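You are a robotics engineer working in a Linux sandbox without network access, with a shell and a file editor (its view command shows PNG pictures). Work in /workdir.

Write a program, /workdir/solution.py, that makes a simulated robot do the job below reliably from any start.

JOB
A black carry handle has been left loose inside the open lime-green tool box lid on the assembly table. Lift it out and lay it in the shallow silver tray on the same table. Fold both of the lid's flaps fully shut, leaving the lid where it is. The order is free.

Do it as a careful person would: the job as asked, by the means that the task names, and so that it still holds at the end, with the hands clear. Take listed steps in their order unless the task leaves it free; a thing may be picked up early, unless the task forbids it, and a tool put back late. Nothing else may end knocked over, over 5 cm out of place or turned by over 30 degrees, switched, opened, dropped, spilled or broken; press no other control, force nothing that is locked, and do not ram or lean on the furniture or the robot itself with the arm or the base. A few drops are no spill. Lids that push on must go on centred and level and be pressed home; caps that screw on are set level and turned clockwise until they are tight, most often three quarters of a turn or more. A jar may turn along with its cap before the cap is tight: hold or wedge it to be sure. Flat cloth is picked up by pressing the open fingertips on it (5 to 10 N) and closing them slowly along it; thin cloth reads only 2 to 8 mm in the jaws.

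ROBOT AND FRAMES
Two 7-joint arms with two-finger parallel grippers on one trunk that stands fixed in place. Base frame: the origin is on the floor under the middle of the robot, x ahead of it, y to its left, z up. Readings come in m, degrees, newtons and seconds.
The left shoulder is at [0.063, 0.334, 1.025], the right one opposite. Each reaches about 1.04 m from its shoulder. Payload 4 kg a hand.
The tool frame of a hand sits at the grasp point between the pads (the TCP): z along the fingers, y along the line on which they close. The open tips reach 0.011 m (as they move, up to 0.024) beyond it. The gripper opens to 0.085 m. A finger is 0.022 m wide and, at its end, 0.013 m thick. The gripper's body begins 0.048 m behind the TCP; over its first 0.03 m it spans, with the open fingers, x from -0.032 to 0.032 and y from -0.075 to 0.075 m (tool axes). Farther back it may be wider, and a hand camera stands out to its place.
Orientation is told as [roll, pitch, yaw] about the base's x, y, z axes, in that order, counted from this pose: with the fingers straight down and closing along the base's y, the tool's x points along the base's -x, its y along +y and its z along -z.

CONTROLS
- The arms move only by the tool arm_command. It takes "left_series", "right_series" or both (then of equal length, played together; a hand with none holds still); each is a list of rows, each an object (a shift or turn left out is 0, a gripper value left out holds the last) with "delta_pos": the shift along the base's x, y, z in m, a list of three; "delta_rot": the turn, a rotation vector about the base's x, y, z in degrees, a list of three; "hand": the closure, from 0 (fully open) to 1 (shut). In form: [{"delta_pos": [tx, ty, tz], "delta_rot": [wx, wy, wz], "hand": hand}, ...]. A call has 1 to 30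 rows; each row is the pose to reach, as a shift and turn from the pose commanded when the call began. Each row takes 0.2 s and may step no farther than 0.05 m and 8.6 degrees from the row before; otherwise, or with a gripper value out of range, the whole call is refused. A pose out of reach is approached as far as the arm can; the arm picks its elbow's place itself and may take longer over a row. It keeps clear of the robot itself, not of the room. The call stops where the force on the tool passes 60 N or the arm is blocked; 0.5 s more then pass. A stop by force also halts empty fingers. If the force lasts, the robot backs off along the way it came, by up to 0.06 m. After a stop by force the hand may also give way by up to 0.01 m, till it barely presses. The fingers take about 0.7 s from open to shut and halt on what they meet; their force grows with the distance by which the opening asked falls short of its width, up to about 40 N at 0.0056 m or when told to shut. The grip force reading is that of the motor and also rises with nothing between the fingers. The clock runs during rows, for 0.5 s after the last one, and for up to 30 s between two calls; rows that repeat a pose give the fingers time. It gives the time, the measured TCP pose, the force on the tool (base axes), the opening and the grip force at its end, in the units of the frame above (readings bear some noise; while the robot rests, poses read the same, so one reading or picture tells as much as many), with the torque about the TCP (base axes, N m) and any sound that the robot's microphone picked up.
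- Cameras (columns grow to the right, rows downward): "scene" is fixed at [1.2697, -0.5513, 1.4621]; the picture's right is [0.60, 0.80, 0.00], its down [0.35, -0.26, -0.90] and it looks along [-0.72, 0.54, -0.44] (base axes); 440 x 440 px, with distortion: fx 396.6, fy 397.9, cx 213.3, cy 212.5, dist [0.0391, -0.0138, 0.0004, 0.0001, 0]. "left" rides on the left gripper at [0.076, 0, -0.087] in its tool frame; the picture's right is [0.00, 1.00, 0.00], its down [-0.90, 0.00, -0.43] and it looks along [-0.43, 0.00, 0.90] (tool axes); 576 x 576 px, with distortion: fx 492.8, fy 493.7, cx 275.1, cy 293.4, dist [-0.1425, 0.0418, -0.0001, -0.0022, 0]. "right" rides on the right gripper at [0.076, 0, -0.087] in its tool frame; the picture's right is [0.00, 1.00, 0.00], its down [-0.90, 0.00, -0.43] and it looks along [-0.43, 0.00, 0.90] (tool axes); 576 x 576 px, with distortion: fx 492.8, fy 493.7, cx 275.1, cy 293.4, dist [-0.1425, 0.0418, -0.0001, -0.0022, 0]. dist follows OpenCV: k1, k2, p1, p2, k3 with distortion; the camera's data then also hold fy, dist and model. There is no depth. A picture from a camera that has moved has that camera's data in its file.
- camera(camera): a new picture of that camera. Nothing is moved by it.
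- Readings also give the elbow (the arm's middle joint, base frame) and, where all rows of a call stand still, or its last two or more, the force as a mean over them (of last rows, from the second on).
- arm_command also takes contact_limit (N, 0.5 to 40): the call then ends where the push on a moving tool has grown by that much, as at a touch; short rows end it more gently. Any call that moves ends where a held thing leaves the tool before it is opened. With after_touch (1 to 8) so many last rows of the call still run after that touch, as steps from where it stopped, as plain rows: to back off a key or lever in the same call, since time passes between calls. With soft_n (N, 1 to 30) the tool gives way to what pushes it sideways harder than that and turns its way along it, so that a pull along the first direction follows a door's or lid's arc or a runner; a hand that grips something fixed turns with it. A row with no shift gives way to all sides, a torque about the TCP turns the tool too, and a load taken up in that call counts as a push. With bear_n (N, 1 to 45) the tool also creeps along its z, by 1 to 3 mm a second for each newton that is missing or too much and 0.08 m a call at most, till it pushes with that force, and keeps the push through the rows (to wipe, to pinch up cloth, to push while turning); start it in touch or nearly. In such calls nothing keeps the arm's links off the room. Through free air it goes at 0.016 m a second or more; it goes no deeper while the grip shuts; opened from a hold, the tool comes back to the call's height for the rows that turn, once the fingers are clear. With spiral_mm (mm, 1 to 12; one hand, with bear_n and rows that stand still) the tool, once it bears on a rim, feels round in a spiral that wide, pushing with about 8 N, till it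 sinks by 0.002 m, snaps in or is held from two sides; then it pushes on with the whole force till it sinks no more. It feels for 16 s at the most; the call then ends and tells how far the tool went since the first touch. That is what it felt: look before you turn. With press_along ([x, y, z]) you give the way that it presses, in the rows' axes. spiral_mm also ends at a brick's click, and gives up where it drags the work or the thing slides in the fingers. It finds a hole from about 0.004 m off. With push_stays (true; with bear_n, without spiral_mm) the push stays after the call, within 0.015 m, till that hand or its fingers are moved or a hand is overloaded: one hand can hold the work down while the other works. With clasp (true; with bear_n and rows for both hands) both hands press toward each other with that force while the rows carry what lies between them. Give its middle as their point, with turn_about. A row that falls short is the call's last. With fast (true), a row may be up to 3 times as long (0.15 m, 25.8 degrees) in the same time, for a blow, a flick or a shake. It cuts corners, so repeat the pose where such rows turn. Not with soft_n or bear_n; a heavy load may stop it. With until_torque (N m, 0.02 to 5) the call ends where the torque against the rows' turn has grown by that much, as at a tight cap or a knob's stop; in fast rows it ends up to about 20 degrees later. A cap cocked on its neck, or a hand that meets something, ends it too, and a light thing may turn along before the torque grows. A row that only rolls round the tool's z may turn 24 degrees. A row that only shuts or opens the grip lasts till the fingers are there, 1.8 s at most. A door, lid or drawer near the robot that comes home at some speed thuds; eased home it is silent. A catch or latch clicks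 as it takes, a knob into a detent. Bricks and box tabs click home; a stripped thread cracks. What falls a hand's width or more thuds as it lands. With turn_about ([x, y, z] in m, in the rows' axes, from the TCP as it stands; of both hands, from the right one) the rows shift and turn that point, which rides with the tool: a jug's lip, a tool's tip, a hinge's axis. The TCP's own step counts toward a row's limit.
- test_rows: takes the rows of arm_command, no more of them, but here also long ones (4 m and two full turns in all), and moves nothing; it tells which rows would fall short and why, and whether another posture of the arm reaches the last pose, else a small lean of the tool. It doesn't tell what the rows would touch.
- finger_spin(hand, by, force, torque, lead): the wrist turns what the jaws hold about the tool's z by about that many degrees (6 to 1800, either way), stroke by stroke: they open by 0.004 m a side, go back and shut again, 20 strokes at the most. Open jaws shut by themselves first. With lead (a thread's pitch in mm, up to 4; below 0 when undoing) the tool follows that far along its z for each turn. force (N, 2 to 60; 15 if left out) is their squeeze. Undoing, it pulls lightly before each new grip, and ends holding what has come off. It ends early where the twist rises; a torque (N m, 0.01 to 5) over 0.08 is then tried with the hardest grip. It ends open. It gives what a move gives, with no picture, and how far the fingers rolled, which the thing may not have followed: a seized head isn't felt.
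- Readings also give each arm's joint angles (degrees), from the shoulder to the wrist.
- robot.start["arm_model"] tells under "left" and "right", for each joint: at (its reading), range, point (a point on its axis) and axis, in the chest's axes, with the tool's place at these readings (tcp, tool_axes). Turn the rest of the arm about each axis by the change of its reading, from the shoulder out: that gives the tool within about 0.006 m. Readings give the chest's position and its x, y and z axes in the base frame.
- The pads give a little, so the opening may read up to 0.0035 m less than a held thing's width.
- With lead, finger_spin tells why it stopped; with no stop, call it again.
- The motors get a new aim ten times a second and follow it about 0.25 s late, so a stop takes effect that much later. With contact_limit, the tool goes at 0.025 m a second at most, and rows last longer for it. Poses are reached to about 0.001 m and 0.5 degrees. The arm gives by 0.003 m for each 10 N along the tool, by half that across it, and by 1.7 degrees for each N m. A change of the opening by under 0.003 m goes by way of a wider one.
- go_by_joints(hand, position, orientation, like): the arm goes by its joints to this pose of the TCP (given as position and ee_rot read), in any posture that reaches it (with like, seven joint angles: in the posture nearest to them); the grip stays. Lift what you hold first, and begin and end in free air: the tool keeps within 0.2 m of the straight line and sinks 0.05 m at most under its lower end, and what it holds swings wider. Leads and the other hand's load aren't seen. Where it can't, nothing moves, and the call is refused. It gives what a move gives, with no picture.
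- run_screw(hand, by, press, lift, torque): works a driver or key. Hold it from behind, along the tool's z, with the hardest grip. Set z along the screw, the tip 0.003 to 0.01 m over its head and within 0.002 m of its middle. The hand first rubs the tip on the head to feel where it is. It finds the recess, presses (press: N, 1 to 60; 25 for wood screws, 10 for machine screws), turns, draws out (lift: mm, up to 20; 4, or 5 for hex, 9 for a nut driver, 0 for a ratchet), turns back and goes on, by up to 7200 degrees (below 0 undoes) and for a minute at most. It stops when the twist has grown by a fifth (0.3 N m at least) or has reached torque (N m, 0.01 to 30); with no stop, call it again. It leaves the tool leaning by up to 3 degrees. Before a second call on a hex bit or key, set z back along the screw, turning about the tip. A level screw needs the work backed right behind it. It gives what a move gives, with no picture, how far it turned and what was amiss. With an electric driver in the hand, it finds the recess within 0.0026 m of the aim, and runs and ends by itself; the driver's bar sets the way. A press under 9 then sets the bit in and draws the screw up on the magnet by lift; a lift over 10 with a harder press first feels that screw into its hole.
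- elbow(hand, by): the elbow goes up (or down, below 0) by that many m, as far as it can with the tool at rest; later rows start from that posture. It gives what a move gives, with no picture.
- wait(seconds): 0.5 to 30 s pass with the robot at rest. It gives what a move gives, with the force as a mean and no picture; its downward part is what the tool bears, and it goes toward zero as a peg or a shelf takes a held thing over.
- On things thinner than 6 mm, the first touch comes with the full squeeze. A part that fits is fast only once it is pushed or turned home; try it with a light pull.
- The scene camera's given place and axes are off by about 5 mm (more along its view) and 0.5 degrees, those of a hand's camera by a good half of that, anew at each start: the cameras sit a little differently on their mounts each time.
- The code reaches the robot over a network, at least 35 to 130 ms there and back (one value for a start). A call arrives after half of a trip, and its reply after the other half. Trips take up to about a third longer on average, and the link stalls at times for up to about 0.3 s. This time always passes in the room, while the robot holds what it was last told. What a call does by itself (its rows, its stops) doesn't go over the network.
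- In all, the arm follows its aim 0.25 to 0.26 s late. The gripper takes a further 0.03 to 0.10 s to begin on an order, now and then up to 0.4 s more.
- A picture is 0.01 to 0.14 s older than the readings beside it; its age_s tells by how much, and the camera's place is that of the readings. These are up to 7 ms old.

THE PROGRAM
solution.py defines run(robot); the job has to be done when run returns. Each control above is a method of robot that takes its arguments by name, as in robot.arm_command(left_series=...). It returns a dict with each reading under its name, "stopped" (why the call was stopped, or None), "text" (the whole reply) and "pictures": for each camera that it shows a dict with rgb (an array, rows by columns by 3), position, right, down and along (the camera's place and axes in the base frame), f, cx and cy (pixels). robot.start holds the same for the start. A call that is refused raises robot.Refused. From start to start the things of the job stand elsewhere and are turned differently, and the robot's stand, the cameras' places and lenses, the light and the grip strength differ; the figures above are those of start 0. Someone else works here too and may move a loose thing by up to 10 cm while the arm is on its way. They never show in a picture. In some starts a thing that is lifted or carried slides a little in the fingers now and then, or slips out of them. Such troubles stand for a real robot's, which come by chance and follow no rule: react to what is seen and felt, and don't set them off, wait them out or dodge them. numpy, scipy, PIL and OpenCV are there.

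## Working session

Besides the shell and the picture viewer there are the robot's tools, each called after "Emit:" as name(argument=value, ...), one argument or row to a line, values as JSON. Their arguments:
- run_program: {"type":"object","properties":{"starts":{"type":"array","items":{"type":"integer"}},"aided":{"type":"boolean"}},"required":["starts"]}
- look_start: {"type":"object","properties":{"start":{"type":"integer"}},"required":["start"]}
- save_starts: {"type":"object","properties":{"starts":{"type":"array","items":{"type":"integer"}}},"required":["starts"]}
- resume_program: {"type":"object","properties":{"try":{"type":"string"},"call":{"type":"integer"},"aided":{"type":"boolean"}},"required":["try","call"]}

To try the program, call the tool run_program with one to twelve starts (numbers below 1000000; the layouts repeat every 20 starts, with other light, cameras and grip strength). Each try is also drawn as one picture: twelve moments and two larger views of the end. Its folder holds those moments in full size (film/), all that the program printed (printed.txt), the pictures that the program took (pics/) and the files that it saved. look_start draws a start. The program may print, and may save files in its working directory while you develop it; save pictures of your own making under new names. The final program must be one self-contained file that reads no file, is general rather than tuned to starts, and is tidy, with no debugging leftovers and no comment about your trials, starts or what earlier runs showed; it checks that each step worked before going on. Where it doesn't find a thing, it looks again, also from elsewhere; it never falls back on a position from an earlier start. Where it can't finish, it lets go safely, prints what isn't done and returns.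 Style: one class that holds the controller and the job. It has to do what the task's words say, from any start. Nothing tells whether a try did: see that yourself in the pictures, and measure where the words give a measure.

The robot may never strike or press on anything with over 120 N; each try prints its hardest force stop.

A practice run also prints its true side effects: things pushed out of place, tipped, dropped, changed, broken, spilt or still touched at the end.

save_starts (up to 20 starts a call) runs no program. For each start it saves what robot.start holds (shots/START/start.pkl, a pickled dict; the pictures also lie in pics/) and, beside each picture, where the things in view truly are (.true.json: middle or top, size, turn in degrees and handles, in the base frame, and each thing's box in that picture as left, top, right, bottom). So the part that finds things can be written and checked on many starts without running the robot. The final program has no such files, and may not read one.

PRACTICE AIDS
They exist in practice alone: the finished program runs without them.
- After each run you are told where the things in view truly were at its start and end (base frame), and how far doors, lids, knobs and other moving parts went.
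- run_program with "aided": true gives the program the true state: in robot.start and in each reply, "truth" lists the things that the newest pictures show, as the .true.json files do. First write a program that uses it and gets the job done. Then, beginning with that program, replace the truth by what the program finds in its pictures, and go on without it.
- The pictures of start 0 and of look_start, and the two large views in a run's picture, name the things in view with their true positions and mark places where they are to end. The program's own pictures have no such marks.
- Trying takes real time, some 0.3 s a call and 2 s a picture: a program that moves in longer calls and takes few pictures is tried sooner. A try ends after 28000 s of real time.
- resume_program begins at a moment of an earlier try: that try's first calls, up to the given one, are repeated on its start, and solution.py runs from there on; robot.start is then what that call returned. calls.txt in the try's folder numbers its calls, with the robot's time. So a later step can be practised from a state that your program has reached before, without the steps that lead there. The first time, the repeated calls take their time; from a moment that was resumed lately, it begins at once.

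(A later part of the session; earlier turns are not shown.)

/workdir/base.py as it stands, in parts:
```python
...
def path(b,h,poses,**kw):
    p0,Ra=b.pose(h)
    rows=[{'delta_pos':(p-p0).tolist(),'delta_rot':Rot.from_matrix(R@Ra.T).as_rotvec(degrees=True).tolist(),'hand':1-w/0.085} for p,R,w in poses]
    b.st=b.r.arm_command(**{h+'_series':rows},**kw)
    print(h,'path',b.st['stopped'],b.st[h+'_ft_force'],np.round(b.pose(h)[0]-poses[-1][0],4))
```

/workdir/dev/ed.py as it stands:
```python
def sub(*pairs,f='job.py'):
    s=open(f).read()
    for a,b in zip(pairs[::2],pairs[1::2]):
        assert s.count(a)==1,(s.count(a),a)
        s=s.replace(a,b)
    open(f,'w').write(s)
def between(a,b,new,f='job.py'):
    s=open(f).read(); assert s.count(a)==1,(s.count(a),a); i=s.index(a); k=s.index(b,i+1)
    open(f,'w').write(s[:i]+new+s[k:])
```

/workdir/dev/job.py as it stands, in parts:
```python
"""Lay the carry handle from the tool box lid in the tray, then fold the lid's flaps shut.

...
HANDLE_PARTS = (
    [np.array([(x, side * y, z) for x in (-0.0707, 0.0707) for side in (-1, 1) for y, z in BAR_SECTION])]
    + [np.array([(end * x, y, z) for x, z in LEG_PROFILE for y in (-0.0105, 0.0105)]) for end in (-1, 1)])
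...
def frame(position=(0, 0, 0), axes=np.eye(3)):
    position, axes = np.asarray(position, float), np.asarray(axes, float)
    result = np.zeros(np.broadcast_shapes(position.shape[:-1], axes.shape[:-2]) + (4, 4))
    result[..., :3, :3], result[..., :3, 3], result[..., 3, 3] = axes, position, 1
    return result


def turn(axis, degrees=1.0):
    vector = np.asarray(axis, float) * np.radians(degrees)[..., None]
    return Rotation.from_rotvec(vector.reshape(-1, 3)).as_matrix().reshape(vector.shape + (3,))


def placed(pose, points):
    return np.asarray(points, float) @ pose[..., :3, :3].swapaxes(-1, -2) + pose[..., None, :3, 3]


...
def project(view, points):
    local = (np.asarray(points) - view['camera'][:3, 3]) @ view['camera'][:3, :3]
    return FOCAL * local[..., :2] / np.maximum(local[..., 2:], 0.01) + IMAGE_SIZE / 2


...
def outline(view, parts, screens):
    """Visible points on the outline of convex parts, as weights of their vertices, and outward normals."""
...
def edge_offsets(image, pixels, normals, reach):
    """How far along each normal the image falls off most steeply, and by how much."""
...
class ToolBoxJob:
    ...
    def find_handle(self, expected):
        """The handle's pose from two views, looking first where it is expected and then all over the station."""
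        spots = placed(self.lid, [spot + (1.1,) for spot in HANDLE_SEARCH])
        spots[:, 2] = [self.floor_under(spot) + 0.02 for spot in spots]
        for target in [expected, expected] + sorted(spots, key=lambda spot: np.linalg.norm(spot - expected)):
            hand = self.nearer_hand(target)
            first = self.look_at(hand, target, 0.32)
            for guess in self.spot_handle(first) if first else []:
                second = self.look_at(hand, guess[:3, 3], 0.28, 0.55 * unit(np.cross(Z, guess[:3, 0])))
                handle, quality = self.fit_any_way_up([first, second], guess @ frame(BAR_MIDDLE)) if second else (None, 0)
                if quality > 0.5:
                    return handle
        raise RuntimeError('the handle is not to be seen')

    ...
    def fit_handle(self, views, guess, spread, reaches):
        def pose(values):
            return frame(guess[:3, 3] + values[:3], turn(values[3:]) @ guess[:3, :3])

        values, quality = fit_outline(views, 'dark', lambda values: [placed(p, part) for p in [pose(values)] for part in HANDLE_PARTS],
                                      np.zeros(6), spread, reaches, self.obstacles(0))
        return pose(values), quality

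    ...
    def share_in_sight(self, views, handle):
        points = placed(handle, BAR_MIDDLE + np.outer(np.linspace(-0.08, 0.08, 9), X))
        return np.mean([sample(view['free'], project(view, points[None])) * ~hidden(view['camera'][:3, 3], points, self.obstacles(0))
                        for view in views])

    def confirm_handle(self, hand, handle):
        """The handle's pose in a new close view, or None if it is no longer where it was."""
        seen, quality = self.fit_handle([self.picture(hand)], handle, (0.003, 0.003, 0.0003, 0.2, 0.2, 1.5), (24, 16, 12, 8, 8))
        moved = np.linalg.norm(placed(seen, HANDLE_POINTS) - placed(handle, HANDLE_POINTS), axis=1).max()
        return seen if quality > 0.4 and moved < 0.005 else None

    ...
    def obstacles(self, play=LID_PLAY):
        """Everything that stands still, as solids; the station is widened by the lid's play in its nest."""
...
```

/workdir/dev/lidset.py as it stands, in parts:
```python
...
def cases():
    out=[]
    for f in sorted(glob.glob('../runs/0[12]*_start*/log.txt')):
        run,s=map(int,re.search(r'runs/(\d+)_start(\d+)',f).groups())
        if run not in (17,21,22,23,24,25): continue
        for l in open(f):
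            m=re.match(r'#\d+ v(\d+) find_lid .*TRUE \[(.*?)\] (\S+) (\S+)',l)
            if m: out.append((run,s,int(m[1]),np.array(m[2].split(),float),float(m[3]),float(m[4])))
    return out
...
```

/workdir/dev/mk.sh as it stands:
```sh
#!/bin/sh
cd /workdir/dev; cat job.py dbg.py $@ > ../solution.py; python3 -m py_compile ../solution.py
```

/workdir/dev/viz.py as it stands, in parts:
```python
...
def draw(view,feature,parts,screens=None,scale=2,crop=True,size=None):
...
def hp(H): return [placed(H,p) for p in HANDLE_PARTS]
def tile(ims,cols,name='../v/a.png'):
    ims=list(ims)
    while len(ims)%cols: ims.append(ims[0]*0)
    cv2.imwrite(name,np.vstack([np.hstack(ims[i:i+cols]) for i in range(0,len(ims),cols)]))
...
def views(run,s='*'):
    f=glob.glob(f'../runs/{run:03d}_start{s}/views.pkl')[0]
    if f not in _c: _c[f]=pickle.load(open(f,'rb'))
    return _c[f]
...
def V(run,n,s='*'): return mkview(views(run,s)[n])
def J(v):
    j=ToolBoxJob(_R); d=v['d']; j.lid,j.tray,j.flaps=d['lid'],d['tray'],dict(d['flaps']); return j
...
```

```bash
cd /workdir/dev; cat viz.py; cat fake.py
```

```text
from job import *
def draw(view,feature,parts,screens=None,scale=2,crop=True,size=None):
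    im=np.uint8(np.clip(view['rgb'][...,::-1],0,255)).copy(); im=np.uint8(im*(0.6+0.4*view['free'][...,None]))
    im=cv2.resize(im,None,fx=scale,fy=scale,interpolation=cv2.INTER_CUBIC)
    w,n=outline(view,parts,screens); px=project(view,w@np.vstack(parts))
    if len(px):
      m,pk=edge_offsets(view[feature],px,n,3)
      for p,a,b in zip(px,m,pk):
        cv2.circle(im,tuple(np.int32(((p+.5)*scale-.5)*16)),18,(255,0,255) if b>.15 and abs(a)<1.5 else (0,0,255) if b>.15 else (255,100,0),-1,cv2.LINE_AA,4)
    if crop:
        q=project(view,np.vstack(parts)).clip(0,639)*scale; c=(q.min(0)+q.max(0))/2; h=int(max(q.max(0)-q.min(0))/2+20)
        im=cv2.getRectSubPix(im,(2*h,2*h),tuple(map(float,c)))
    return cv2.resize(im,(size,size),interpolation=cv2.INTER_AREA) if size else im
def hp(H): return [placed(H,p) for p in HANDLE_PARTS]
def tile(ims,cols,name='../v/a.png'):
    ims=list(ims)
    while len(ims)%cols: ims.append(ims[0]*0)
    cv2.imwrite(name,np.vstack([np.hstack(ims[i:i+cols]) for i in range(0,len(ims),cols)]))
import pickle,glob
class _R: start=pickle.load(open('../shots/0/start.pkl','rb'))
_c={}
def views(run,s='*'):
    f=glob.glob(f'../runs/{run:03d}_start{s}/views.pkl')[0]
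    if f not in _c: _c[f]=pickle.load(open(f,'rb'))
    return _c[f]
def mkview(d):
    v=ToolBoxJob.undistorted(d['shot'],d['camera']); sh=d['shot']
    lens=np.array([[sh['f'],0,sh['cx']],[0,sh['fy'],sh['cy']],[0,0,1]]); ideal=np.array([[FOCAL,0,320],[0,FOCAL,320],[0,0,1.]])
    u,w=cv2.initUndistortRectifyMap(lens,np.array(sh['dist'],float),None,ideal,(640,640),cv2.CV_32FC1)
    v['rgb']=cv2.remap(sh['rgb'],u,w,cv2.INTER_LINEAR).astype(np.float32)
    v['free']=np.unpackbits(d['free']).reshape(640,640).astype(np.float32); v['truth']=d['truth']; v['d']=d
    return v
def V(run,n,s='*'): return mkview(views(run,s)[n])
def J(v):
    j=ToolBoxJob(_R); d=v['d']; j.lid,j.tray,j.flaps=d['lid'],d['tray'],dict(d['flaps']); return j
def eu(j,h): 
    h=np.linalg.inv(j.lid)@h
    return h[:3,3].round(4).tolist()+Rotation.from_matrix(h[:3,:3]).as_euler('xyz',degrees=True).round(1).tolist()
def wire(im,v,sol,col=(0,255,255)):
    for P,h in zip(*sol):
        c=placed(P,corners(np.ravel(np.c_[-h,h])))
        for a,b in itertools.combinations(range(8),2):
            if bin(a^b).count('1')==1:
                pts=np.linspace(c[a],c[b],12); loc=(pts-v['camera'][:3,3])@v['camera'][:3,2]; q=project(v,pts[loc>0.05])
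                if len(q)>1: cv2.polylines(im,[np.int32(q*16)],False,col,1,cv2.LINE_AA,4)
    return im
from job import *
import pickle,json,time,sys
def truth(s):
    T={}
    for c in ('scene','right','left'):
        for t in json.load(open(f'../shots/{s}/pics/000_{c}.true.json'))['things']: T[t['name']]=t
    return T
class R: start=pickle.load(open('../shots/0/start.pkl','rb'))
class Fake(ToolBoxJob):
    def __init__(s,n):
        s.T={h:ToolBoxJob(R).tool(h) for h in PARKING}; super().__init__(R); T=truth(n)
        c=(np.array(T['left flap of lid number one']['pivot'])+T['right flap of lid number one']['pivot'])/2
        s.lid=frame((c[0],c[1],0)); s.flaps={1:91.,-1:88.}; t=json.load(open('trays.json'))[str(n)]
        s.tray=frame((t[0]+c[0],t[1]+c[1],TRAY_FLOOR),turn(Z,float(t[2])))
        s.T={h:tool_at(p) for h,p in PARKING.items()}; s.o={h:0.085 for h in PARKING}; s.log=[]
    def tool(s,h): return s.T[h]
    def opening(s,h): return s.o[h]
    def set_opening(s,h,w): s.o[h]=w; return w
    def follow(s,h,poses,guard=None,openings=None): s.T[h]=poses[-1]; return True
    def picture(s,h): return True
    def slide(s,h,g,guard=None,step=0): s.T[h]=g; return True
    def rel(s,P): return np.round(coordinates(np.linalg.inv(s.lid)@P),3).tolist()
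    def plan_route(s,h,g):
        t=time.time(); r=super().plan_route(h,g)
        if r is None: s.log.append(f'NOROUTE({h} {s.rel(s.T[h])} {s.rel(g)})')
        else:
            gaps=s.clearance(tool_at(r),s.o[h],0.04,s.held[h]); s.log.append('%d/%d/%.0fs'%(len(r),(gaps<0.012).sum(),time.time()-t))
        return r
    def go(s,H):
        p=s.plan_transfer(H)
        if p is None: s.log.append('NOPLAN'); return
        h=p['hand']; s.log.append(f"[{h} c={p['cost']:.0f} {np.round(s.rel(p['grasp'])[3:]).astype(int).tolist()}]"); s.take_turn(h); s.o[h]=p['opening']; s.travel(h,p['grasp']@frame(-STANDOFF*Z)); s.T[h]=p['grasp']; s.o[h]=p['width']
        s.held[h]=hold=np.linalg.inv(p['grasp'])@H
        if p['to_tray'] and not s.look_at(h,s.tray[:3,3],0.4): s.log.append('NOLOOK')
        s.travel(h,s.hover(h,p['place'])); s.held[h]=None; s.T[h]=p['place']@frame(-0.035*Z); s.o[h]+=0.016
        return p['place']@hold,p['to_tray']
    def look(s,H):
        h=s.nearer_hand(H[:3,3])
        if not s.look_at(h,H[:3,3],0.32) or not s.look_at(h,H[:3,3],0.28,0.55*unit(np.cross(Z,H[:3,0]))): s.log.append('NOLOOK')
if __name__=='__main__':
  for n in map(int,sys.argv[1:]):
    j=Fake(n); H=resting(j.lid@frame((-0.062,0.074,0.949)),0.)
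    for _ in range(3):
        j.look(H); r=j.go(H)
        if not r: break
        H,done=r
        if done: j.look(H); break
    j.take_turn('right')
    for side in (1,-1): j.fold_flap(side); j.flap_is_shut=None
    print(n,j.lid[:2,3].round(2),' '.join(j.log),flush=True)
```

```bash
cd /workdir/dev; cat > t30.py <<'EOF'
from viz import *
ims=[]
for ns,p in (((14,15),(0.0039,-0.1493,0.9585,-89.8)),((25,26),(-0.0062,-0.1478,0.966,0)),((7,8),(-0.0345,0.1242,0.9585,90))):
  for n in ns:
    v=V(32,n); j=J(v); H=j.lid@frame(p[:3],turn(X,p[3]))
    ims.append(draw(v,'dark',hp(H),j.obstacles(0),size=400))
tile(ims,3)
EOF
python3 t30.py
```

```text
(no output)
```

View /workdir/v/a.png

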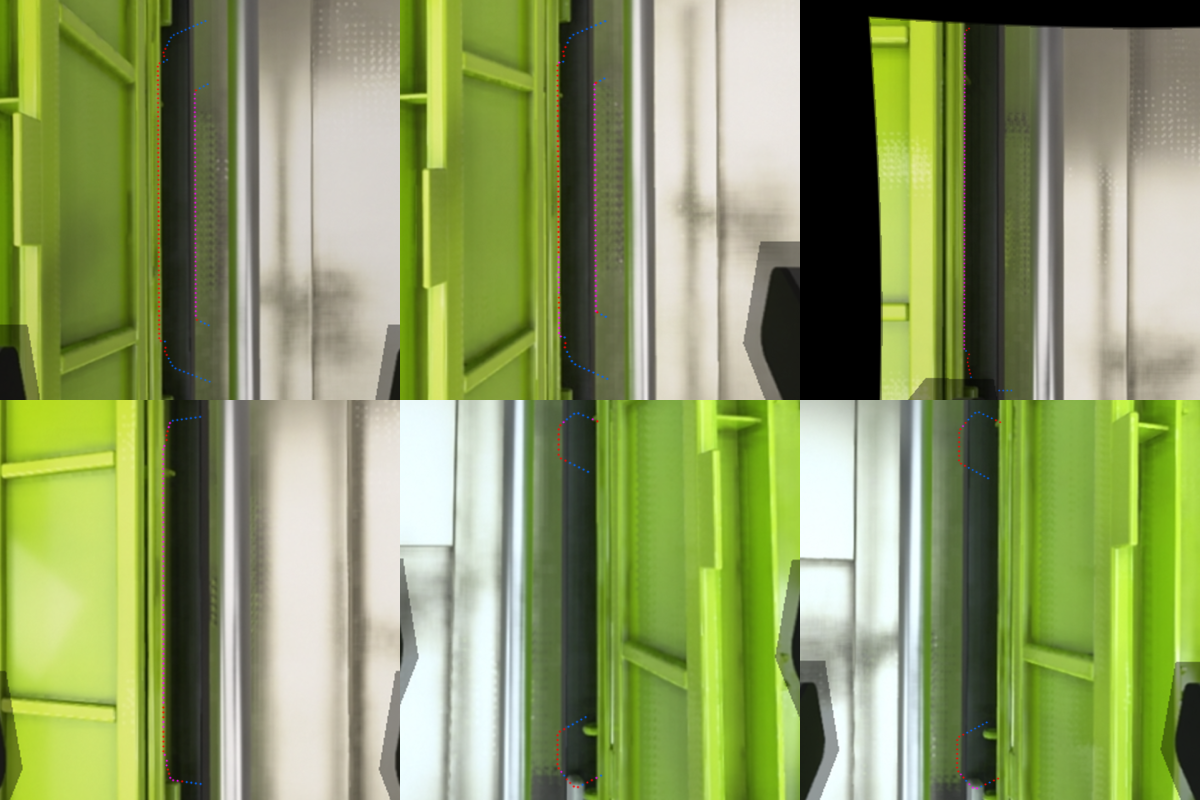

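```bash
cd /workdir/dev; cat > t31.py <<'EOF'
from viz import *
import re,os
def ends(j,views,H):
    out=[]
    parts=hp(H); vert=np.vstack(parts)
    for v in views:
        w,n=outline(v,parts,j.obstacles(0)); px=project(v,w@vert)
        if not len(px): continue
        lean=((project(v,w@vert+0.001*H[:3,0])-px)*n).sum(1)
        m,pk=edge_offsets(v['dark'],px,n,3)
        out.append(np.c_[lean,np.clip(pk/0.2-0.5,0,0.5)*2*np.exp(-(m/2)**2)])
    l,e=np.vstack(out).T
    return np.average(e,weights=l**2+1e-9)
rows=[]
for d in sorted(glob.glob('../runs/0[23]*')):
    run,s=map(int,re.findall(r'(\d+)_start(\d+)',d)[0])
    if run<21 or not os.path.exists(d+'/views.pkl'): continue
    for l in open(d+'/log.txt'):
        m=re.match(r'#\d+ v(\d+) (find_handle|fit_any_way_up) -> \(?P(\[.*?\])',l)
        if not m: continue
        n=int(m[1]); p=eval(m[3]); vs=[V(run,k,s) for k in (n-2,n-1)]; j=J(vs[1])
        H=j.lid@frame(p[:3],Rotation.from_euler('xyz',p[3:],degrees=True).as_matrix())
        H,q=j.fit_handle(vs,H,(0.002,0.002,0.0002,0.3,0.3,1),(4,3))
        t=vs[1]['truth'].get('carry handle'); err=np.linalg.norm(np.array(t['centre'])-H[:3,3]) if t else -1
        rows.append((round(ends(j,vs,H),2),round(q,2),round(j.share_in_sight(vs,H),2),round(err,3),run,s,n,m[2][:4],np.round(p,2).tolist()))
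for r in sorted(rows)[:32]: print(*r)
print(len(rows), np.percentile([r[1] for r in rows if r[3]<0.01],[0,5,10,25,50]))
EOF
python3 t31.py
```

```text
0.02 0.33 1.0 0.965 32 11 16 find [0.0, -0.15, 0.96, -89.8, -0.0, 0.0]
0.02 0.34 1.0 0.099 22 12 17 fit_ [0.02, 0.15, 0.96, 90.0, 0.0, -0.1]
0.03 0.58 0.72 0.127 22 8 23 fit_ [-0.18, 0.03, 0.95, 89.3, 1.5, 90.6]
0.05 0.38 0.94 0.743 32 11 3 fit_ [-0.2, 0.05, 1.03, 22.3, 0.4, 89.8]
0.05 0.43 0.89 0.672 32 11 12 fit_ [-0.11, 0.12, 0.96, -90.2, 0.0, -1.0]
0.05 0.46 1.0 0.696 32 11 9 fit_ [-0.03, 0.12, 0.96, 90.1, -0.0, -180.0]
0.06 0.5 1.0 0.667 32 11 13 fit_ [-0.05, 0.15, 0.96, 90.0, -0.0, -0.7]
0.07 0.49 1.0 0.94 32 11 15 fit_ [-0.01, -0.13, 0.96, -90.3, 0.0, 180.0]
0.17 0.6 0.94 0.964 32 11 27 find [-0.01, -0.15, 0.97, -0.0, 0.0, -0.1]
0.2 0.44 0.94 0.704 32 11 8 fit_ [0.0, 0.13, 0.97, 180.0, -0.0, -0.1]
0.25 0.15 1.0 0.034 22 12 18 fit_ [-0.04, 0.13, 0.97, 0.1, -0.0, -0.3]
0.35 0.5 1.0 0.02 22 8 22 fit_ [-0.09, 0.08, 0.97, 0.1, -0.1, 0.9]
0.37 0.54 1.0 0.02 22 8 17 find [-0.09, 0.08, 0.97, 0.0, -0.0, 0.9]
0.57 0.72 1.0 0.002 22 13 15 find [-0.03, 0.07, 0.97, 179.9, 0.0, 167.0]
0.57 0.75 1.0 0.004 22 12 20 find [-0.07, 0.11, 0.97, 1.2, -0.3, 0.5]
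0.58 0.76 1.0 0.0 21 3 15 find [-0.11, 0.65, 0.87, -179.9, 0.0, 131.1]
0.63 0.62 1.0 0.002 22 8 38 find [-0.19, 0.68, 0.87, 90.1, 0.0, 29.8]
0.63 0.74 1.0 0.001 21 3 20 find [0.05, 0.86, 0.88, -180.0, -0.0, 139.9]
0.69 0.72 1.0 0.001 22 10 11 find [-0.16, 0.32, 0.87, -0.0, 0.0, 0.1]
0.69 0.8 1.0 0.0 21 5 16 find [-0.16, 0.29, 0.87, -0.0, -0.0, 0.1]
0.69 0.8 1.0 0.001 25 16 7 find [-0.06, 0.08, 0.97, 0.0, 0.1, -0.1]
0.72 0.79 1.0 0.001 22 13 7 find [-0.06, 0.07, 0.97, 0.1, 0.0, -0.3]
0.73 0.76 1.0 0.0 27 12 2 find [-0.08, 0.11, 0.97, -0.1, -0.1, 179.2]
0.73 0.78 1.0 0.0 21 5 7 find [-0.06, 0.07, 0.97, -0.0, 0.0, -0.0]
0.73 0.78 1.0 0.001 25 15 7 find [-0.06, 0.07, 0.97, 0.1, 0.0, -0.1]
0.73 0.81 1.0 0.001 25 13 7 find [-0.06, 0.08, 0.97, 0.1, 0.0, -0.1]
0.74 0.69 1.0 0.001 30 11 2 find [-0.24, 0.72, 0.86, 90.2, -0.0, -0.1]
0.74 0.76 1.0 0.001 21 5 21 find [-0.08, 0.73, 0.88, 0.1, 0.0, 20.9]
0.74 0.77 1.0 0.001 21 6 7 find [-0.06, 0.07, 0.97, 0.1, -0.0, -0.2]
0.74 0.8 1.0 0.001 25 13 13 find [-0.06, 0.07, 0.97, 0.0, 0.0, -3.1]
0.74 0.8 1.0 0.001 25 17 7 find [-0.06, 0.07, 0.97, 0.1, -0.1, -0.1]
0.75 0.76 1.0 0.001 22 8 12 find [-0.07, 0.1, 0.97, 0.1, -0.0, 0.3]
122 [0.62 0.69 0.71 0.75 0.78]
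```

```bash
cd /workdir/dev; cat > e.py <<'EOF'
from ed import *
sub("""                if quality > 0.5:
                    return handle
""","""                if quality > 0.5 and self.ends_on_edges([first, second], handle) > 0.3:
                    return handle
""",
"""    def confirm_handle(self, hand, handle):
""","""    def ends_on_edges(self, views, handle):
        \"\"\"How much of the outline of the handle's ends lies on edges; a mere dark strip has no such ends.\"\"\"
        parts, on_edge, facing = [placed(handle, part) for part in HANDLE_PARTS], [], []
        for view in views:
            weights, normals = outline(view, parts, self.obstacles(0))
            pixels, moved = (project(view, weights @ np.vstack(parts) + shift * handle[:3, 0]) for shift in (0, 0.001))
            miss, strength = edge_offsets(view['dark'], pixels, normals, 3)
            on_edge.extend(np.clip(strength / 0.1 - 1, 0, 1) * np.exp(-(miss / 2) ** 2))
            facing.extend(((moved - pixels) * normals).sum(axis=1) ** 2 + 1e-9)
        return np.average(on_edge, weights=facing)

    def confirm_handle(self, hand, handle):
""")
EOF
python3 e.py; python3 - <<'EOF'
from viz import *
v=V(32,15); j=J(v); H=j.lid@frame((0.0039,-0.1493,0.9585),turn(X,-90.))
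print(j.ends_on_edges([v,V(32,14)],H))
print(j.ends_on_edges([V(32,25),v],frame((1.,0,0))@H) if 0 else '')
print(edge_offsets(v['dark'],np.zeros((0,2)),np.zeros((0,2)),3))
EOF
./mk.sh
```

```text
0.029105087790694102

(array([], dtype=float64), array([], dtype=float32))
```

Emit:
run_program(
  starts=[12,16,3,13,1,2],
  aided=true,
)

```text
start 12: the program ran to its end; ended at 401 s after 145 calls; force stops 0; side effects: none; picture: runs/033_start12/film.png
truly, at the start (base frame, m): carry handle middle [0.64, -0.255, 0.97], turned -90.0 degrees; weighing tray top [0.385, 0.428, 0.854], turned -18.0 degrees; left flap of lid number one middle [0.703, -0.205, 1.03], turned to 91.0 degrees (shut 0.0, open 98.0); right flap of lid number one middle [0.703, -0.453, 1.03], turned to 88.0 degrees (shut 0.0, open 98.0); left closing rod middle [0.548, -0.168, 0.981], turned to -0.0 degrees (shut 0.0, open 80.0); right closing rod middle [0.548, -0.493, 0.981], turned to -0.0 degrees (shut 0.0, open 80.0); tool box lid number one middle [0.702, -0.329, 0.967], turned -90.0 degrees; right press ram middle [0.678, 0.164, 0.948], slid to 0.0 (shut 0.0, open 0.05)
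truly, at the end (base frame, m): carry handle middle [0.384, 0.431, 0.868], turned 72.0 degrees; weighing tray top [0.385, 0.428, 0.854], turned -18.0 degrees; left flap of lid number one middle [0.704, -0.251, 0.986], turned to -0.0 degrees (shut 0.0, open 98.0); right flap of lid number one middle [0.704, -0.41, 0.986], turned to -0.0 degrees (shut 0.0, open 98.0); left closing rod middle [0.548, -0.168, 0.981], turned to -0.0 degrees (shut 0.0, open 80.0); right closing rod middle [0.548, -0.493, 0.981], turned to -0.0 degrees (shut 0.0, open 80.0); tool box lid number one middle [0.702, -0.33, 0.967], turned -90.0 degrees; weighing tray middle [0.385, 0.428, 0.858], turned -18.0 degrees
truly, parts that move: left flap of lid number one turns from 0 (shut) to 98 (open) degrees: 91 at the start, -0 to 91 on the way, -0 at the end; right flap of lid number one turns from 0 (shut) to 98 (open) degrees: 88 at the start, -0 to 88 on the way, -0 at the end; left closing rod turns from 0 (shut) to 80 (open) degrees: -0 at the start, -0 to -0 on the way, -0 at the end; right closing rod turns from 0 (shut) to 80 (open) degrees: -0 at the start, -0 to -0 on the way, -0 at the end; right press ram slides from 0 (shut) to 50 (open) mm: 0 at the start, 0 to 0 on the way, 0 at the end; left press ram slides from 0 (shut) to 50 (open) mm: 0 at the start, 0 to 0 on the way, 0 at the end
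Done.

start 16: the program ran to its end; ended at 517 s after 187 calls; force stops 0; side effects: none; picture: runs/033_start16/film.png
truly, at the start (base frame, m): carry handle middle [0.64, -0.255, 0.97], turned -90.0 degrees; left flap of lid number one middle [0.703, -0.205, 1.03], turned to 91.0 degrees (shut 0.0, open 98.0); right flap of lid number one middle [0.703, -0.453, 1.03], turned to 88.0 degrees (shut 0.0, open 98.0); left closing rod middle [0.548, -0.168, 0.981], turned to -0.0 degrees (shut 0.0, open 80.0); right press ram middle [0.678, 0.164, 0.948], slid to 0.0 (shut 0.0, open 0.05); right closing rod middle [0.548, -0.493, 0.981], turned to -0.0 degrees (shut 0.0, open 80.0); tool box lid number one middle [0.702, -0.329, 0.967], turned -90.0 degrees
truly, at the end (base frame, m): carry handle middle [0.67, 0.571, 0.868], turned 67.0 degrees; weighing tray top [0.67, 0.557, 0.854], turned 172.0 degrees; left flap of lid number one middle [0.703, -0.251, 0.986], turned to -0.0 degrees (shut 0.0, open 98.0); right flap of lid number one middle [0.703, -0.41, 0.986], turned to -0.0 degrees (shut 0.0, open 98.0); left closing rod middle [0.548, -0.168, 0.981], turned to -0.0 degrees (shut 0.0, open 80.0); right closing rod middle [0.548, -0.493, 0.981], turned to -0.0 degrees (shut 0.0, open 80.0); tool box lid number one middle [0.702, -0.33, 0.967], turned -90.0 degrees
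truly, parts that move: left flap of lid number one turns from 0 (shut) to 98 (open) degrees: 91 at the start, -0 to 91 on the way, -0 at the end; right flap of lid number one turns from 0 (shut) to 98 (open) degrees: 88 at the start, -0 to 88 on the way, -0 at the end; left closing rod turns from 0 (shut) to 80 (open) degrees: -0 at the start, -0 to -0 on the way, -0 at the end; right press ram slides from 0 (shut) to 50 (open) mm: 0 at the start, 0 to 0 on the way, 0 at the end; right closing rod turns from 0 (shut) to 80 (open) degrees: -0 at the start, -0 to -0 on the way, -0 at the end; left press ram slides from 0 (shut) to 50 (open) mm: 0 at the start, 0 to 0 on the way, 0 at the end
Done.

start 3: the program ran to its end; ended at 402 s after 149 calls; force stops 0; side effects: none; picture: runs/033_start3/film.png
truly, at the start (base frame, m): carry handle middle [0.69, -0.255, 0.97], turned -90.0 degrees; left flap of lid number one middle [0.753, -0.205, 1.03], turned to 91.0 degrees (shut 0.0, open 98.0); right flap of lid number one middle [0.753, -0.453, 1.03], turned to 88.0 degrees (shut 0.0, open 98.0); left closing rod middle [0.598, -0.168, 0.981], turned to -0.0 degrees (shut 0.0, open 80.0); right press ram middle [0.728, 0.164, 0.948], slid to 0.0 (shut 0.0, open 0.05)
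truly, at the end (base frame, m): carry handle middle [0.788, 0.52, 0.875], turned -130.0 degrees; weighing tray top [0.796, 0.527, 0.854], turned 142.0 degrees; left flap of lid number one middle [0.753, -0.25, 0.986], turned to -0.0 degrees (shut 0.0, open 98.0); right flap of lid number one middle [0.753, -0.409, 0.986], turned to -0.0 degrees (shut 0.0, open 98.0); left closing rod middle [0.598, -0.168, 0.981], turned to -0.0 degrees (shut 0.0, open 80.0); right closing rod middle [0.598, -0.493, 0.981], turned to -0.0 degrees (shut 0.0, open 80.0); tool box lid number one middle [0.752, -0.329, 0.967], turned -90.0 degrees
truly, parts that move: left flap of lid number one turns from 0 (shut) to 98 (open) degrees: 91 at the start, -0 to 91 on the way, -0 at the end; right flap of lid number one turns from 0 (shut) to 98 (open) degrees: 88 at the start, -0 to 88 on the way, -0 at the end; left closing rod turns from 0 (shut) to 80 (open) degrees: -0 at the start, -0 to -0 on the way, -0 at the end; right press ram slides from 0 (shut) to 50 (open) mm: 0 at the start, 0 to 0 on the way, 0 at the end; right closing rod turns from 0 (shut) to 80 (open) degrees: -0 at the start, -0 to -0 on the way, -0 at the end; left press ram slides from 0 (shut) to 50 (open) mm: 0 at the start, 0 to 0 on the way, 0 at the end
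Done.

start 13: the program ran to its end; ended at 792 s after 307 calls; force stops 0; side effects: none; picture: runs/033_start13/film.png
truly, at the start (base frame, m): carry handle middle [0.69, -0.255, 0.97], turned -90.0 degrees; left flap of lid number one middle [0.753, -0.205, 1.03], turned to 91.0 degrees (shut 0.0, open 98.0); right flap of lid number one middle [0.753, -0.453, 1.03], turned to 88.0 degrees (shut 0.0, open 98.0); left closing rod middle [0.598, -0.168, 0.981], turned to -0.0 degrees (shut 0.0, open 80.0); right closing rod middle [0.598, -0.493, 0.981], turned to -0.0 degrees (shut 0.0, open 80.0); right press ram middle [0.728, 0.164, 0.948], slid to 0.0 (shut 0.0, open 0.05)
truly, at the end (base frame, m): carry handle middle [0.662, 0.061, 0.864], turned 134.0 degrees; left flap of lid number one middle [0.753, -0.205, 1.03], turned to 91.0 degrees (shut 0.0, open 98.0); right flap of lid number one middle [0.753, -0.453, 1.03], turned to 88.0 degrees (shut 0.0, open 98.0); left closing rod middle [0.598, -0.168, 0.981], turned to -0.0 degrees (shut 0.0, open 80.0); right closing rod middle [0.598, -0.493, 0.981], turned to -0.0 degrees (shut 0.0, open 80.0); tool box lid number one middle [0.752, -0.329, 0.967], turned -90.0 degrees; weighing tray middle [0.559, 0.51, 0.858], turned 141.0 degrees
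truly, parts that move: left flap of lid number one turns from 0 (shut) to 98 (open) degrees: 91 at the start, 91 to 91 on the way, 91 at the end; right flap of lid number one turns from 0 (shut) to 98 (open) degrees: 88 at the start, 88 to 88 on the way, 88 at the end; left closing rod turns from 0 (shut) to 80 (open) degrees: -0 at the start, -0 to -0 on the way, -0 at the end; right closing rod turns from 0 (shut) to 80 (open) degrees: -0 at the start, -0 to -0 on the way, -0 at the end; right press ram slides from 0 (shut) to 50 (open) mm: 0 at the start, 0 to 0 on the way, 0 at the end; left press ram slides from 0 (shut) to 50 (open) mm: 0 at the start, 0 to 0 on the way, 0 at the end
Stopped: the handle could not be brought to the tray.
Not done: the handle is not in the tray, the left flap is not shut, the right flap is not shut.

start 1: the program ran to its end; ended at 250 s after 107 calls; force stops 0; side effects: none; picture: runs/033_start1/film.png
truly, at the start (base frame, m): carry handle middle [0.632, -0.205, 0.97], turned -90.0 degrees; weighing tray top [0.474, 0.46, 0.854], turned 24.0 degrees; left flap of lid number one middle [0.695, -0.155, 1.03], turned to 91.0 degrees (shut 0.0, open 98.0); right flap of lid number one middle [0.695, -0.403, 1.03], turned to 88.0 degrees (shut 0.0, open 98.0); left closing rod middle [0.548, -0.118, 0.981], turned to -0.0 degrees (shut 0.0, open 80.0); right closing rod middle [0.548, -0.443, 0.981], turned to -0.0 degrees (shut 0.0, open 80.0); tool box lid number one middle [0.694, -0.279, 0.967], turned -90.0 degrees; right press ram middle [0.678, 0.214, 0.948], slid to 0.0 (shut 0.0, open 0.05)
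truly, at the end (base frame, m): carry handle middle [0.476, 0.456, 0.875], turned -66.0 degrees; weighing tray top [0.474, 0.46, 0.854], turned 24.0 degrees; left flap of lid number one middle [0.696, -0.2, 0.986], turned to -0.0 degrees (shut 0.0, open 98.0); right flap of lid number one middle [0.695, -0.359, 0.986], turned to -0.0 degrees (shut 0.0, open 98.0); right closing rod middle [0.548, -0.443, 0.981], turned to -0.0 degrees (shut 0.0, open 80.0); left closing rod middle [0.548, -0.118, 0.981], turned to -0.0 degrees (shut 0.0, open 80.0); tool box lid number one middle [0.694, -0.279, 0.967], turned -90.0 degrees; weighing tray middle [0.474, 0.46, 0.858], turned 24.0 degrees; right press ram middle [0.678, 0.214, 0.948], slid to 0.0 (shut 0.0, open 0.05)
truly, parts that move: left flap of lid number one turns from 0 (shut) to 98 (open) degrees: 91 at the start, -0 to 91 on the way, -0 at the end; right flap of lid number one turns from 0 (shut) to 98 (open) degrees: 88 at the start, -0 to 88 on the way, -0 at the end; left closing rod turns from 0 (shut) to 80 (open) degrees: -0 at the start, -0 to -0 on the way, -0 at the end; right closing rod turns from 0 (shut) to 80 (open) degrees: -0 at the start, -0 to -0 on the way, -0 at the end; right press ram slides from 0 (shut) to 50 (open) mm: 0 at the start, 0 to 0 on the way, 0 at the end; left press ram slides from 0 (shut) to 50 (open) mm: 0 at the start, 0 to 0 on the way, 0 at the end
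Done.

start 2: the program ran to its end; ended at 262 s after 113 calls; force stops 0; side effects: none; picture: runs/033_start2/film.png
truly, at the start (base frame, m): carry handle middle [0.65, -0.155, 0.97], turned -90.0 degrees; weighing tray top [0.417, 0.401, 0.854], turned -165.0 degrees; left flap of lid number one middle [0.713, -0.105, 1.03], turned to 91.0 degrees (shut 0.0, open 98.0); right flap of lid number one middle [0.713, -0.353, 1.03], turned to 88.0 degrees (shut 0.0, open 98.0); left closing rod middle [0.548, -0.068, 0.981], turned to -0.0 degrees (shut 0.0, open 80.0); right closing rod middle [0.548, -0.393, 0.981], turned to -0.0 degrees (shut 0.0, open 80.0); right press ram middle [0.678, 0.264, 0.948], slid to 0.0 (shut 0.0, open 0.05)
truly, at the end (base frame, m): carry handle middle [0.42, 0.396, 0.875], turned -74.0 degrees; weighing tray top [0.417, 0.401, 0.854], turned -165.0 degrees; left flap of lid number one middle [0.713, -0.151, 0.986], turned to -0.0 degrees (shut 0.0, open 98.0); right flap of lid number one middle [0.713, -0.31, 0.986], turned to -0.0 degrees (shut 0.0, open 98.0); right closing rod middle [0.548, -0.393, 0.981], turned to -0.0 degrees (shut 0.0, open 80.0); left closing rod middle [0.548, -0.068, 0.981], turned to -0.0 degrees (shut 0.0, open 80.0); tool box lid number one middle [0.712, -0.23, 0.967], turned -90.0 degrees; weighing tray middle [0.417, 0.401, 0.858], turned -165.0 degrees; right press ram middle [0.678, 0.264, 0.948], slid to 0.0 (shut 0.0, open 0.05)
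truly, parts that move: left flap of lid number one turns from 0 (shut) to 98 (open) degrees: 91 at the start, -0 to 91.9 on the way, -0 at the end; right flap of lid number one turns from 0 (shut) to 98 (open) degrees: 88 at the start, -0 to 88 on the way, -0 at the end; left closing rod turns from 0 (shut) to 80 (open) degrees: -0 at the start, -0 to -0 on the way, -0 at the end; right closing rod turns from 0 (shut) to 80 (open) degrees: -0 at the start, -0 to -0 on the way, -0 at the end; right press ram slides from 0 (shut) to 50 (open) mm: 0 at the start, 0 to 0 on the way, 0 at the end; left press ram slides from 0 (shut) to 50 (open) mm: 0 at the start, 0 to 0 on the way, 0 at the end
Done.
```

```bash
cd /workdir; ./lg 033 13 | cut -c1-215; grep -c "heard.*0, -12, " runs/033*/log.txt
```

```text
#2 v0 take_posture 
#4 v0 take_posture 
#11 v3 find_lid [ 0.7527 -0.3301] 0.10 (90.684,88.007) TRUE [ 0.752 -0.33 ] 91.0 88.0
#16 v5 find_tray P[-0.1906,0.8412,0.854,0.0,0.0,140.9] TRUE [-0.1922,0.8404,0.858] yaw 141.0 tilt 0
#21 v7 find_handle -> P[-0.0618,0.0747,0.9701,0.1,0.0,-0.0] q=0.81 TRUE [-0.0625,0.0752,0.97] yaw -90.0 tilt 0
#21 v7 plan_transfer -> {hand=right grasp=T[-0.062,0.07,0.997,0,0,20] o=0.041 w=0.029 grip_cost=3.340 place=T[-0.16,0.305,0.898,0,0,20] to_tray=False cost=18.418} 
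#24 v8 confirm_handle q=0.06 TRUE [-0.0585,0.1052,0.97] yaw -89.0 tilt 0
#24 v8 pick -> False 
#29 v10 find_lid [ 0.7534 -0.3305] 0.09 (91.007,87.678) TRUE [ 0.752 -0.33 ] 91.0 88.0
#33 v12 find_handle -> P[-0.0582,0.1057,0.9701,0.1,0.0,0.9] q=0.80 TRUE [-0.0592,0.1056,0.97] yaw -89.0 tilt 0
#33 v12 plan_transfer 
   #38 t=85.4 right stop=F T[-0.065,0.1,1.018,-89,-10,15] F=[0.1,-0.6,0.8]
#40 v13 drag_clear -> True 
#45 v15 find_lid [ 0.7531 -0.3304] 0.12 (91.042,87.901) TRUE [ 0.752 -0.33 ] 91.0 88.0
#49 v17 find_handle -> P[-0.0568,0.0731,0.9704,-0.1,0,1.2] q=0.76 TRUE [-0.058,0.0735,0.97] yaw -89.0 tilt 0
#49 v17 plan_transfer -> {hand=right grasp=T[-0.059,0.069,0.998,1,-8,20] o=0.038 w=0.029 grip_cost=2.735 place=T[-0.162,0.309,0.9,0,-8,15] to_tray=False cost=18.377} 
   #60 t=136.5 right stop=F T[-0.162,0.309,0.898,0,-8,15] F=[0.4,-0.3,0.7]
#62 v19 deliver -> [0.587,-0.03,0.87] 
#67 v21 find_handle -> P[-0.158,0.3131,0.871,-0.1,0.0,0.2] q=0.81 TRUE [-0.1585,0.3127,0.871] yaw -90.0 tilt 0
#67 v21 plan_transfer -> {hand=left grasp=T[-0.16,0.311,0.897,0,-8,8] o=0.052 w=0.028 grip_cost=0.390 place=T[-0.193,0.841,0.901,-40,-11,1] to_tray=True cost=0.470} 
   #76 t=179.7 left stop=the held thing left th ['heard: thud'] T[-0.208,0.422,1.173,0,-22,11] F=[0.4,0.9,0.0]
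#76 v23 travel(left,T[-0.24,0.879,1.221,0,-15,21]) -> False 
#76 v23 look_at(left,[0.561,0.511,0.854],0.400) 
#76 v23 track_tray -> False 
#76 v23 deliver -> [0.553,0.092,1.05] 
#81 v25 fit_any_way_up -> (P[-0.5294,0.6444,0.8172,-151.0,1.3,90.7],0.257) 
#85 v27 fit_any_way_up -> (P[-0.5284,0.6425,0.8176,-150.8,0.1,89.9],0.290) 
#89 v29 fit_any_way_up -> (P[-0.5139,0.6495,0.8635,90.0,0,89.9],0.326) 
#91 v30 fit_any_way_up -> (P[-0.5276,0.6469,0.8192,-151.0,1.3,90.6],0.318) 
#95 v32 find_handle -> P[-0.1186,0.418,0.8635,89.8,0.0,47.5] q=0.76 TRUE [-0.1193,0.4176,0.864] yaw 138.0 tilt 94 [26s]
#95 v32 plan_transfer -> {hand=left grasp=T[-0.133,0.372,0.887,-133,-12,30] o=0.028 w=0.019 grip_cost=8.007 place=T[-0.157,0.814,0.897,-44,24,19] to_tray=True cost=11.791} 
#102 v34 travel(left,T[-0.24,0.879,1.221,0,-15,21]) -> False 
#102 v34 look_at(left,[0.561,0.511,0.854],0.400) 
#102 v34 track_tray -> False 
   #104 t=254.7 left stop=F T[-0.135,0.372,0.887,-133,-12,30] F=[-0.2,0.2,1.4]
#106 v34 deliver -> [0.628,0.071,0.87] 
#113 v36 find_handle -> P[-0.1158,0.4159,0.8636,90.0,0.1,46.9] q=0.64 TRUE [-0.1173,0.4156,0.864] yaw 137.0 tilt 94
#113 v36 plan_transfer -> {hand=left grasp=T[-0.133,0.369,0.891,-133,-12,30] o=0.043 w=0.019 grip_cost=9.385 place=T[-0.148,0.821,0.904,-42,21,22] to_tray=True cost=13.012} 
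#121 v38 travel(left,T[-0.24,0.879,1.221,0,-15,21]) -> False 
#121 v38 look_at(left,[0.561,0.511,0.854],0.400) 
#121 v38 track_tray -> False 
   #123 t=303.6 left stop=F T[-0.135,0.37,0.893,-133,-12,30] F=[0.4,0.2,0.8]
#125 v38 deliver -> [0.631,0.067,0.87] 
#131 v40 find_handle -> P[-0.1146,0.4145,0.8636,89.9,0.1,45.9] q=0.64 TRUE [-0.1153,0.4146,0.864] yaw 136.0 tilt 94
#131 v40 plan_transfer -> {hand=left grasp=T[-0.131,0.369,0.887,-134,-13,30] o=0.028 w=0.019 grip_cost=11.214 place=T[-0.157,0.814,0.897,-44,24,19] to_tray=True cost=14.989} 
#138 v42 travel(left,T[-0.24,0.879,1.221,0,-15,21]) -> False 
#138 v42 look_at(left,[0.561,0.511,0.854],0.400) 
#138 v42 track_tray -> False 
   #140 t=351.1 left stop=F T[-0.131,0.371,0.886,-134,-13,29] F=[1.2,-0.1,1.0]
#142 v42 deliver -> [0.631,0.067,0.87] 
#148 v44 find_handle -> P[-0.1121,0.4121,0.8636,90.0,0.1,46.4] q=0.67 TRUE [-0.1133,0.4126,0.864] yaw 137.0 tilt 94
#148 v44 plan_transfer -> {hand=left grasp=T[-0.129,0.364,0.891,-134,-12,30] o=0.028 w=0.019 grip_cost=10.484 place=T[-0.147,0.823,0.904,-42,21,22] to_tray=True cost=14.111} 
#156 v46 travel(left,T[-0.24,0.879,1.221,0,-15,21]) -> False 
#156 v46 look_at(left,[0.561,0.511,0.854],0.400) 
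#156 v46 track_tray -> False 
   #158 t=401.4 left stop=F T[-0.13,0.365,0.891,-134,-13,30] F=[-0.5,0.1,1.0]
#160 v46 deliver -> [0.633,0.063,0.87] 
#166 v48 find_handle -> P[-0.1097,0.4097,0.8636,90.0,0.1,45.7] q=0.66 TRUE [-0.1113,0.4096,0.864] yaw 136.0 tilt 94
#166 v48 plan_transfer -> {hand=left grasp=T[-0.127,0.369,0.883,-133,-15,27] o=0.042 w=0.018 grip_cost=11.020 place=T[-0.15,0.827,0.89,-44,25,18] to_tray=True cost=14.362} 
#174 v50 travel(left,T[-0.24,0.879,1.221,0,-15,21]) -> False 
#174 v50 look_at(left,[0.561,0.511,0.854],0.400) 
#174 v50 track_tray -> False 
   #176 t=445.7 left stop=F T[-0.126,0.369,0.881,-133,-15,27] F=[-0.6,0.9,0.2]
#178 v50 deliver -> [0.632,0.063,0.87] 
#184 v52 find_handle -> P[-0.107,0.407,0.8636,90.0,0.1,45.6] q=0.67 TRUE [-0.1083,0.4076,0.864] yaw 136.0 tilt 94
#184 v52 plan_transfer -> {hand=left grasp=T[-0.125,0.363,0.888,-133,-15,27] o=0.027 w=0.018 grip_cost=9.030 place=T[-0.156,0.814,0.895,-44,25,18] to_tray=True cost=11.945} 
#192 v54 travel(left,T[-0.24,0.879,1.221,0,-15,21]) -> False 
#192 v54 look_at(left,[0.561,0.511,0.854],0.400) 
#192 v54 track_tray -> False 
   #194 t=494.2 left stop=F T[-0.125,0.364,0.887,-133,-16,27] F=[-0.7,1.3,-0.2]
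#196 v54 deliver -> [0.637,0.06,0.87] 
#202 v56 find_handle -> P[-0.1043,0.4049,0.8636,90.0,0.1,46.1] q=0.70 TRUE [-0.1053,0.4056,0.864] yaw 136.0 tilt 94
#202 v56 plan_transfer -> {hand=left grasp=T[-0.122,0.36,0.888,-132,-15,27] o=0.027 w=0.018 grip_cost=9.452 place=T[-0.156,0.814,0.895,-44,25,18] to_tray=True cost=12.366} 
#210 v58 travel(left,T[-0.24,0.879,1.221,0,-15,21]) -> False 
#210 v58 look_at(left,[0.561,0.511,0.854],0.400) 
#210 v58 track_tray -> False 
   #212 t=542.4 left stop=F T[-0.123,0.361,0.887,-133,-15,27] F=[-0.8,0.4,-0.2]
#214 v58 deliver -> [0.642,0.058,0.87] 
#220 v60 find_handle -> P[-0.1016,0.4034,0.8635,90.0,0.1,46.1] q=0.65 TRUE [-0.1023,0.4026,0.864] yaw 136.0 tilt 94
#220 v60 plan_transfer -> {hand=left grasp=T[-0.121,0.358,0.892,-132,-15,27] o=0.042 w=0.018 grip_cost=10.172 place=T[-0.147,0.822,0.902,-43,22,21] to_tray=True cost=12.360} 
#228 v62 travel(left,T[-0.24,0.879,1.221,0,-15,21]) -> False 
#228 v62 look_at(left,[0.561,0.511,0.854],0.400) 
#228 v62 track_tray -> False 
   #230 t=588.0 left stop=F T[-0.121,0.356,0.893,-133,-15,27] F=[0.5,-0.1,2.5]
#232 v62 deliver -> [0.644,0.058,0.87] 
#238 v64 find_handle -> P[-0.0976,0.3991,0.8636,90.0,0.3,44.8] q=0.72 TRUE [-0.0993,0.3996,0.864] yaw 135.0 tilt 94
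#238 v64 plan_transfer -> {hand=left grasp=T[-0.117,0.359,0.884,-132,-18,24] o=0.041 w=0.017 grip_cost=7.798 place=T[-0.15,0.825,0.891,-43,22,21] to_tray=True cost=10.587} 
#245 v66 travel(left,T[-0.24,0.879,1.221,0,-15,21]) -> False 
#245 v66 look_at(left,[0.561,0.511,0.854],0.400) 
#245 v66 track_tray -> False 
   #247 t=630.6 left stop=F T[-0.116,0.36,0.884,-133,-18,24] F=[-0.2,0.5,0.9]
#249 v66 deliver -> [0.645,0.054,0.87] 
#255 v68 find_handle -> P[-0.0956,0.3975,0.8635,89.6,0.2,44.1] q=0.76 TRUE [-0.0973,0.3976,0.864] yaw 134.0 tilt 94
#255 v68 plan_transfer -> {hand=left grasp=T[-0.114,0.354,0.888,-134,-16,27] o=0.027 w=0.018 grip_cost=8.923 place=T[-0.156,0.814,0.895,-44,25,18] to_tray=True cost=11.938} 
#263 v70 travel(left,T[-0.24,0.879,1.221,0,-15,21]) -> False 
#263 v70 look_at(left,[0.561,0.511,0.854],0.400) 
#263 v70 track_tray -> False 
   #265 t=680.9 left stop=F T[-0.116,0.354,0.888,-135,-16,26] F=[0.6,0.1,-0.5]
#267 v70 deliver -> [0.647,0.05,0.87] 
#273 v72 find_handle -> P[-0.0925,0.3949,0.8635,89.6,0.2,43.4] q=0.80 TRUE [-0.0933,0.3946,0.864] yaw 134.0 tilt 94
#273 v72 plan_transfer -> {hand=left grasp=T[-0.114,0.356,0.885,-133,-21,21] o=0.039 w=0.015 grip_cost=9.091 place=T[-0.15,0.826,0.888,-43,23,20] to_tray=True cost=11.139} 
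#281 v74 travel(left,T[-0.24,0.879,1.221,0,-15,21]) -> False 
#281 v74 look_at(left,[0.561,0.511,0.854],0.400) 
#281 v74 track_tray -> False 
   #283 t=729.5 left stop=F T[-0.113,0.357,0.884,-134,-21,21] F=[-0.7,0.5,0.9]
#285 v74 deliver -> [0.648,0.051,0.87] 
#291 v76 find_handle -> P[-0.0908,0.3929,0.8635,89.6,0.2,42.3] q=0.76 TRUE [-0.0923,0.3926,0.864] yaw 132.0 tilt 94
#291 v76 plan_transfer -> {hand=left grasp=T[-0.117,0.351,0.894,-134,-22,21] o=0.039 w=0.015 grip_cost=9.167 place=T[-0.147,0.82,0.9,-42,20,23] to_tray=True cost=10.205} 
#298 v78 travel(left,T[-0.24,0.879,1.221,0,-15,21]) -> False 
#298 v78 look_at(left,[0.561,0.511,0.854],0.400) 
#298 v78 track_tray -> False 
   #300 t=773.7 left stop=F T[-0.116,0.35,0.893,-134,-22,21] F=[0.0,-0.2,-0.2]
#302 v78 deliver -> [0.649,0.049,0.87] 
end t=791.7 calls=307 undone=['handle',1,-1] cpu=258
runs/033_start1/log.txt:1
runs/033_start12/log.txt:1
runs/033_start13/log.txt:0
runs/033_start16/log.txt:2
runs/033_start2/log.txt:1
runs/033_start3/log.txt:2
```

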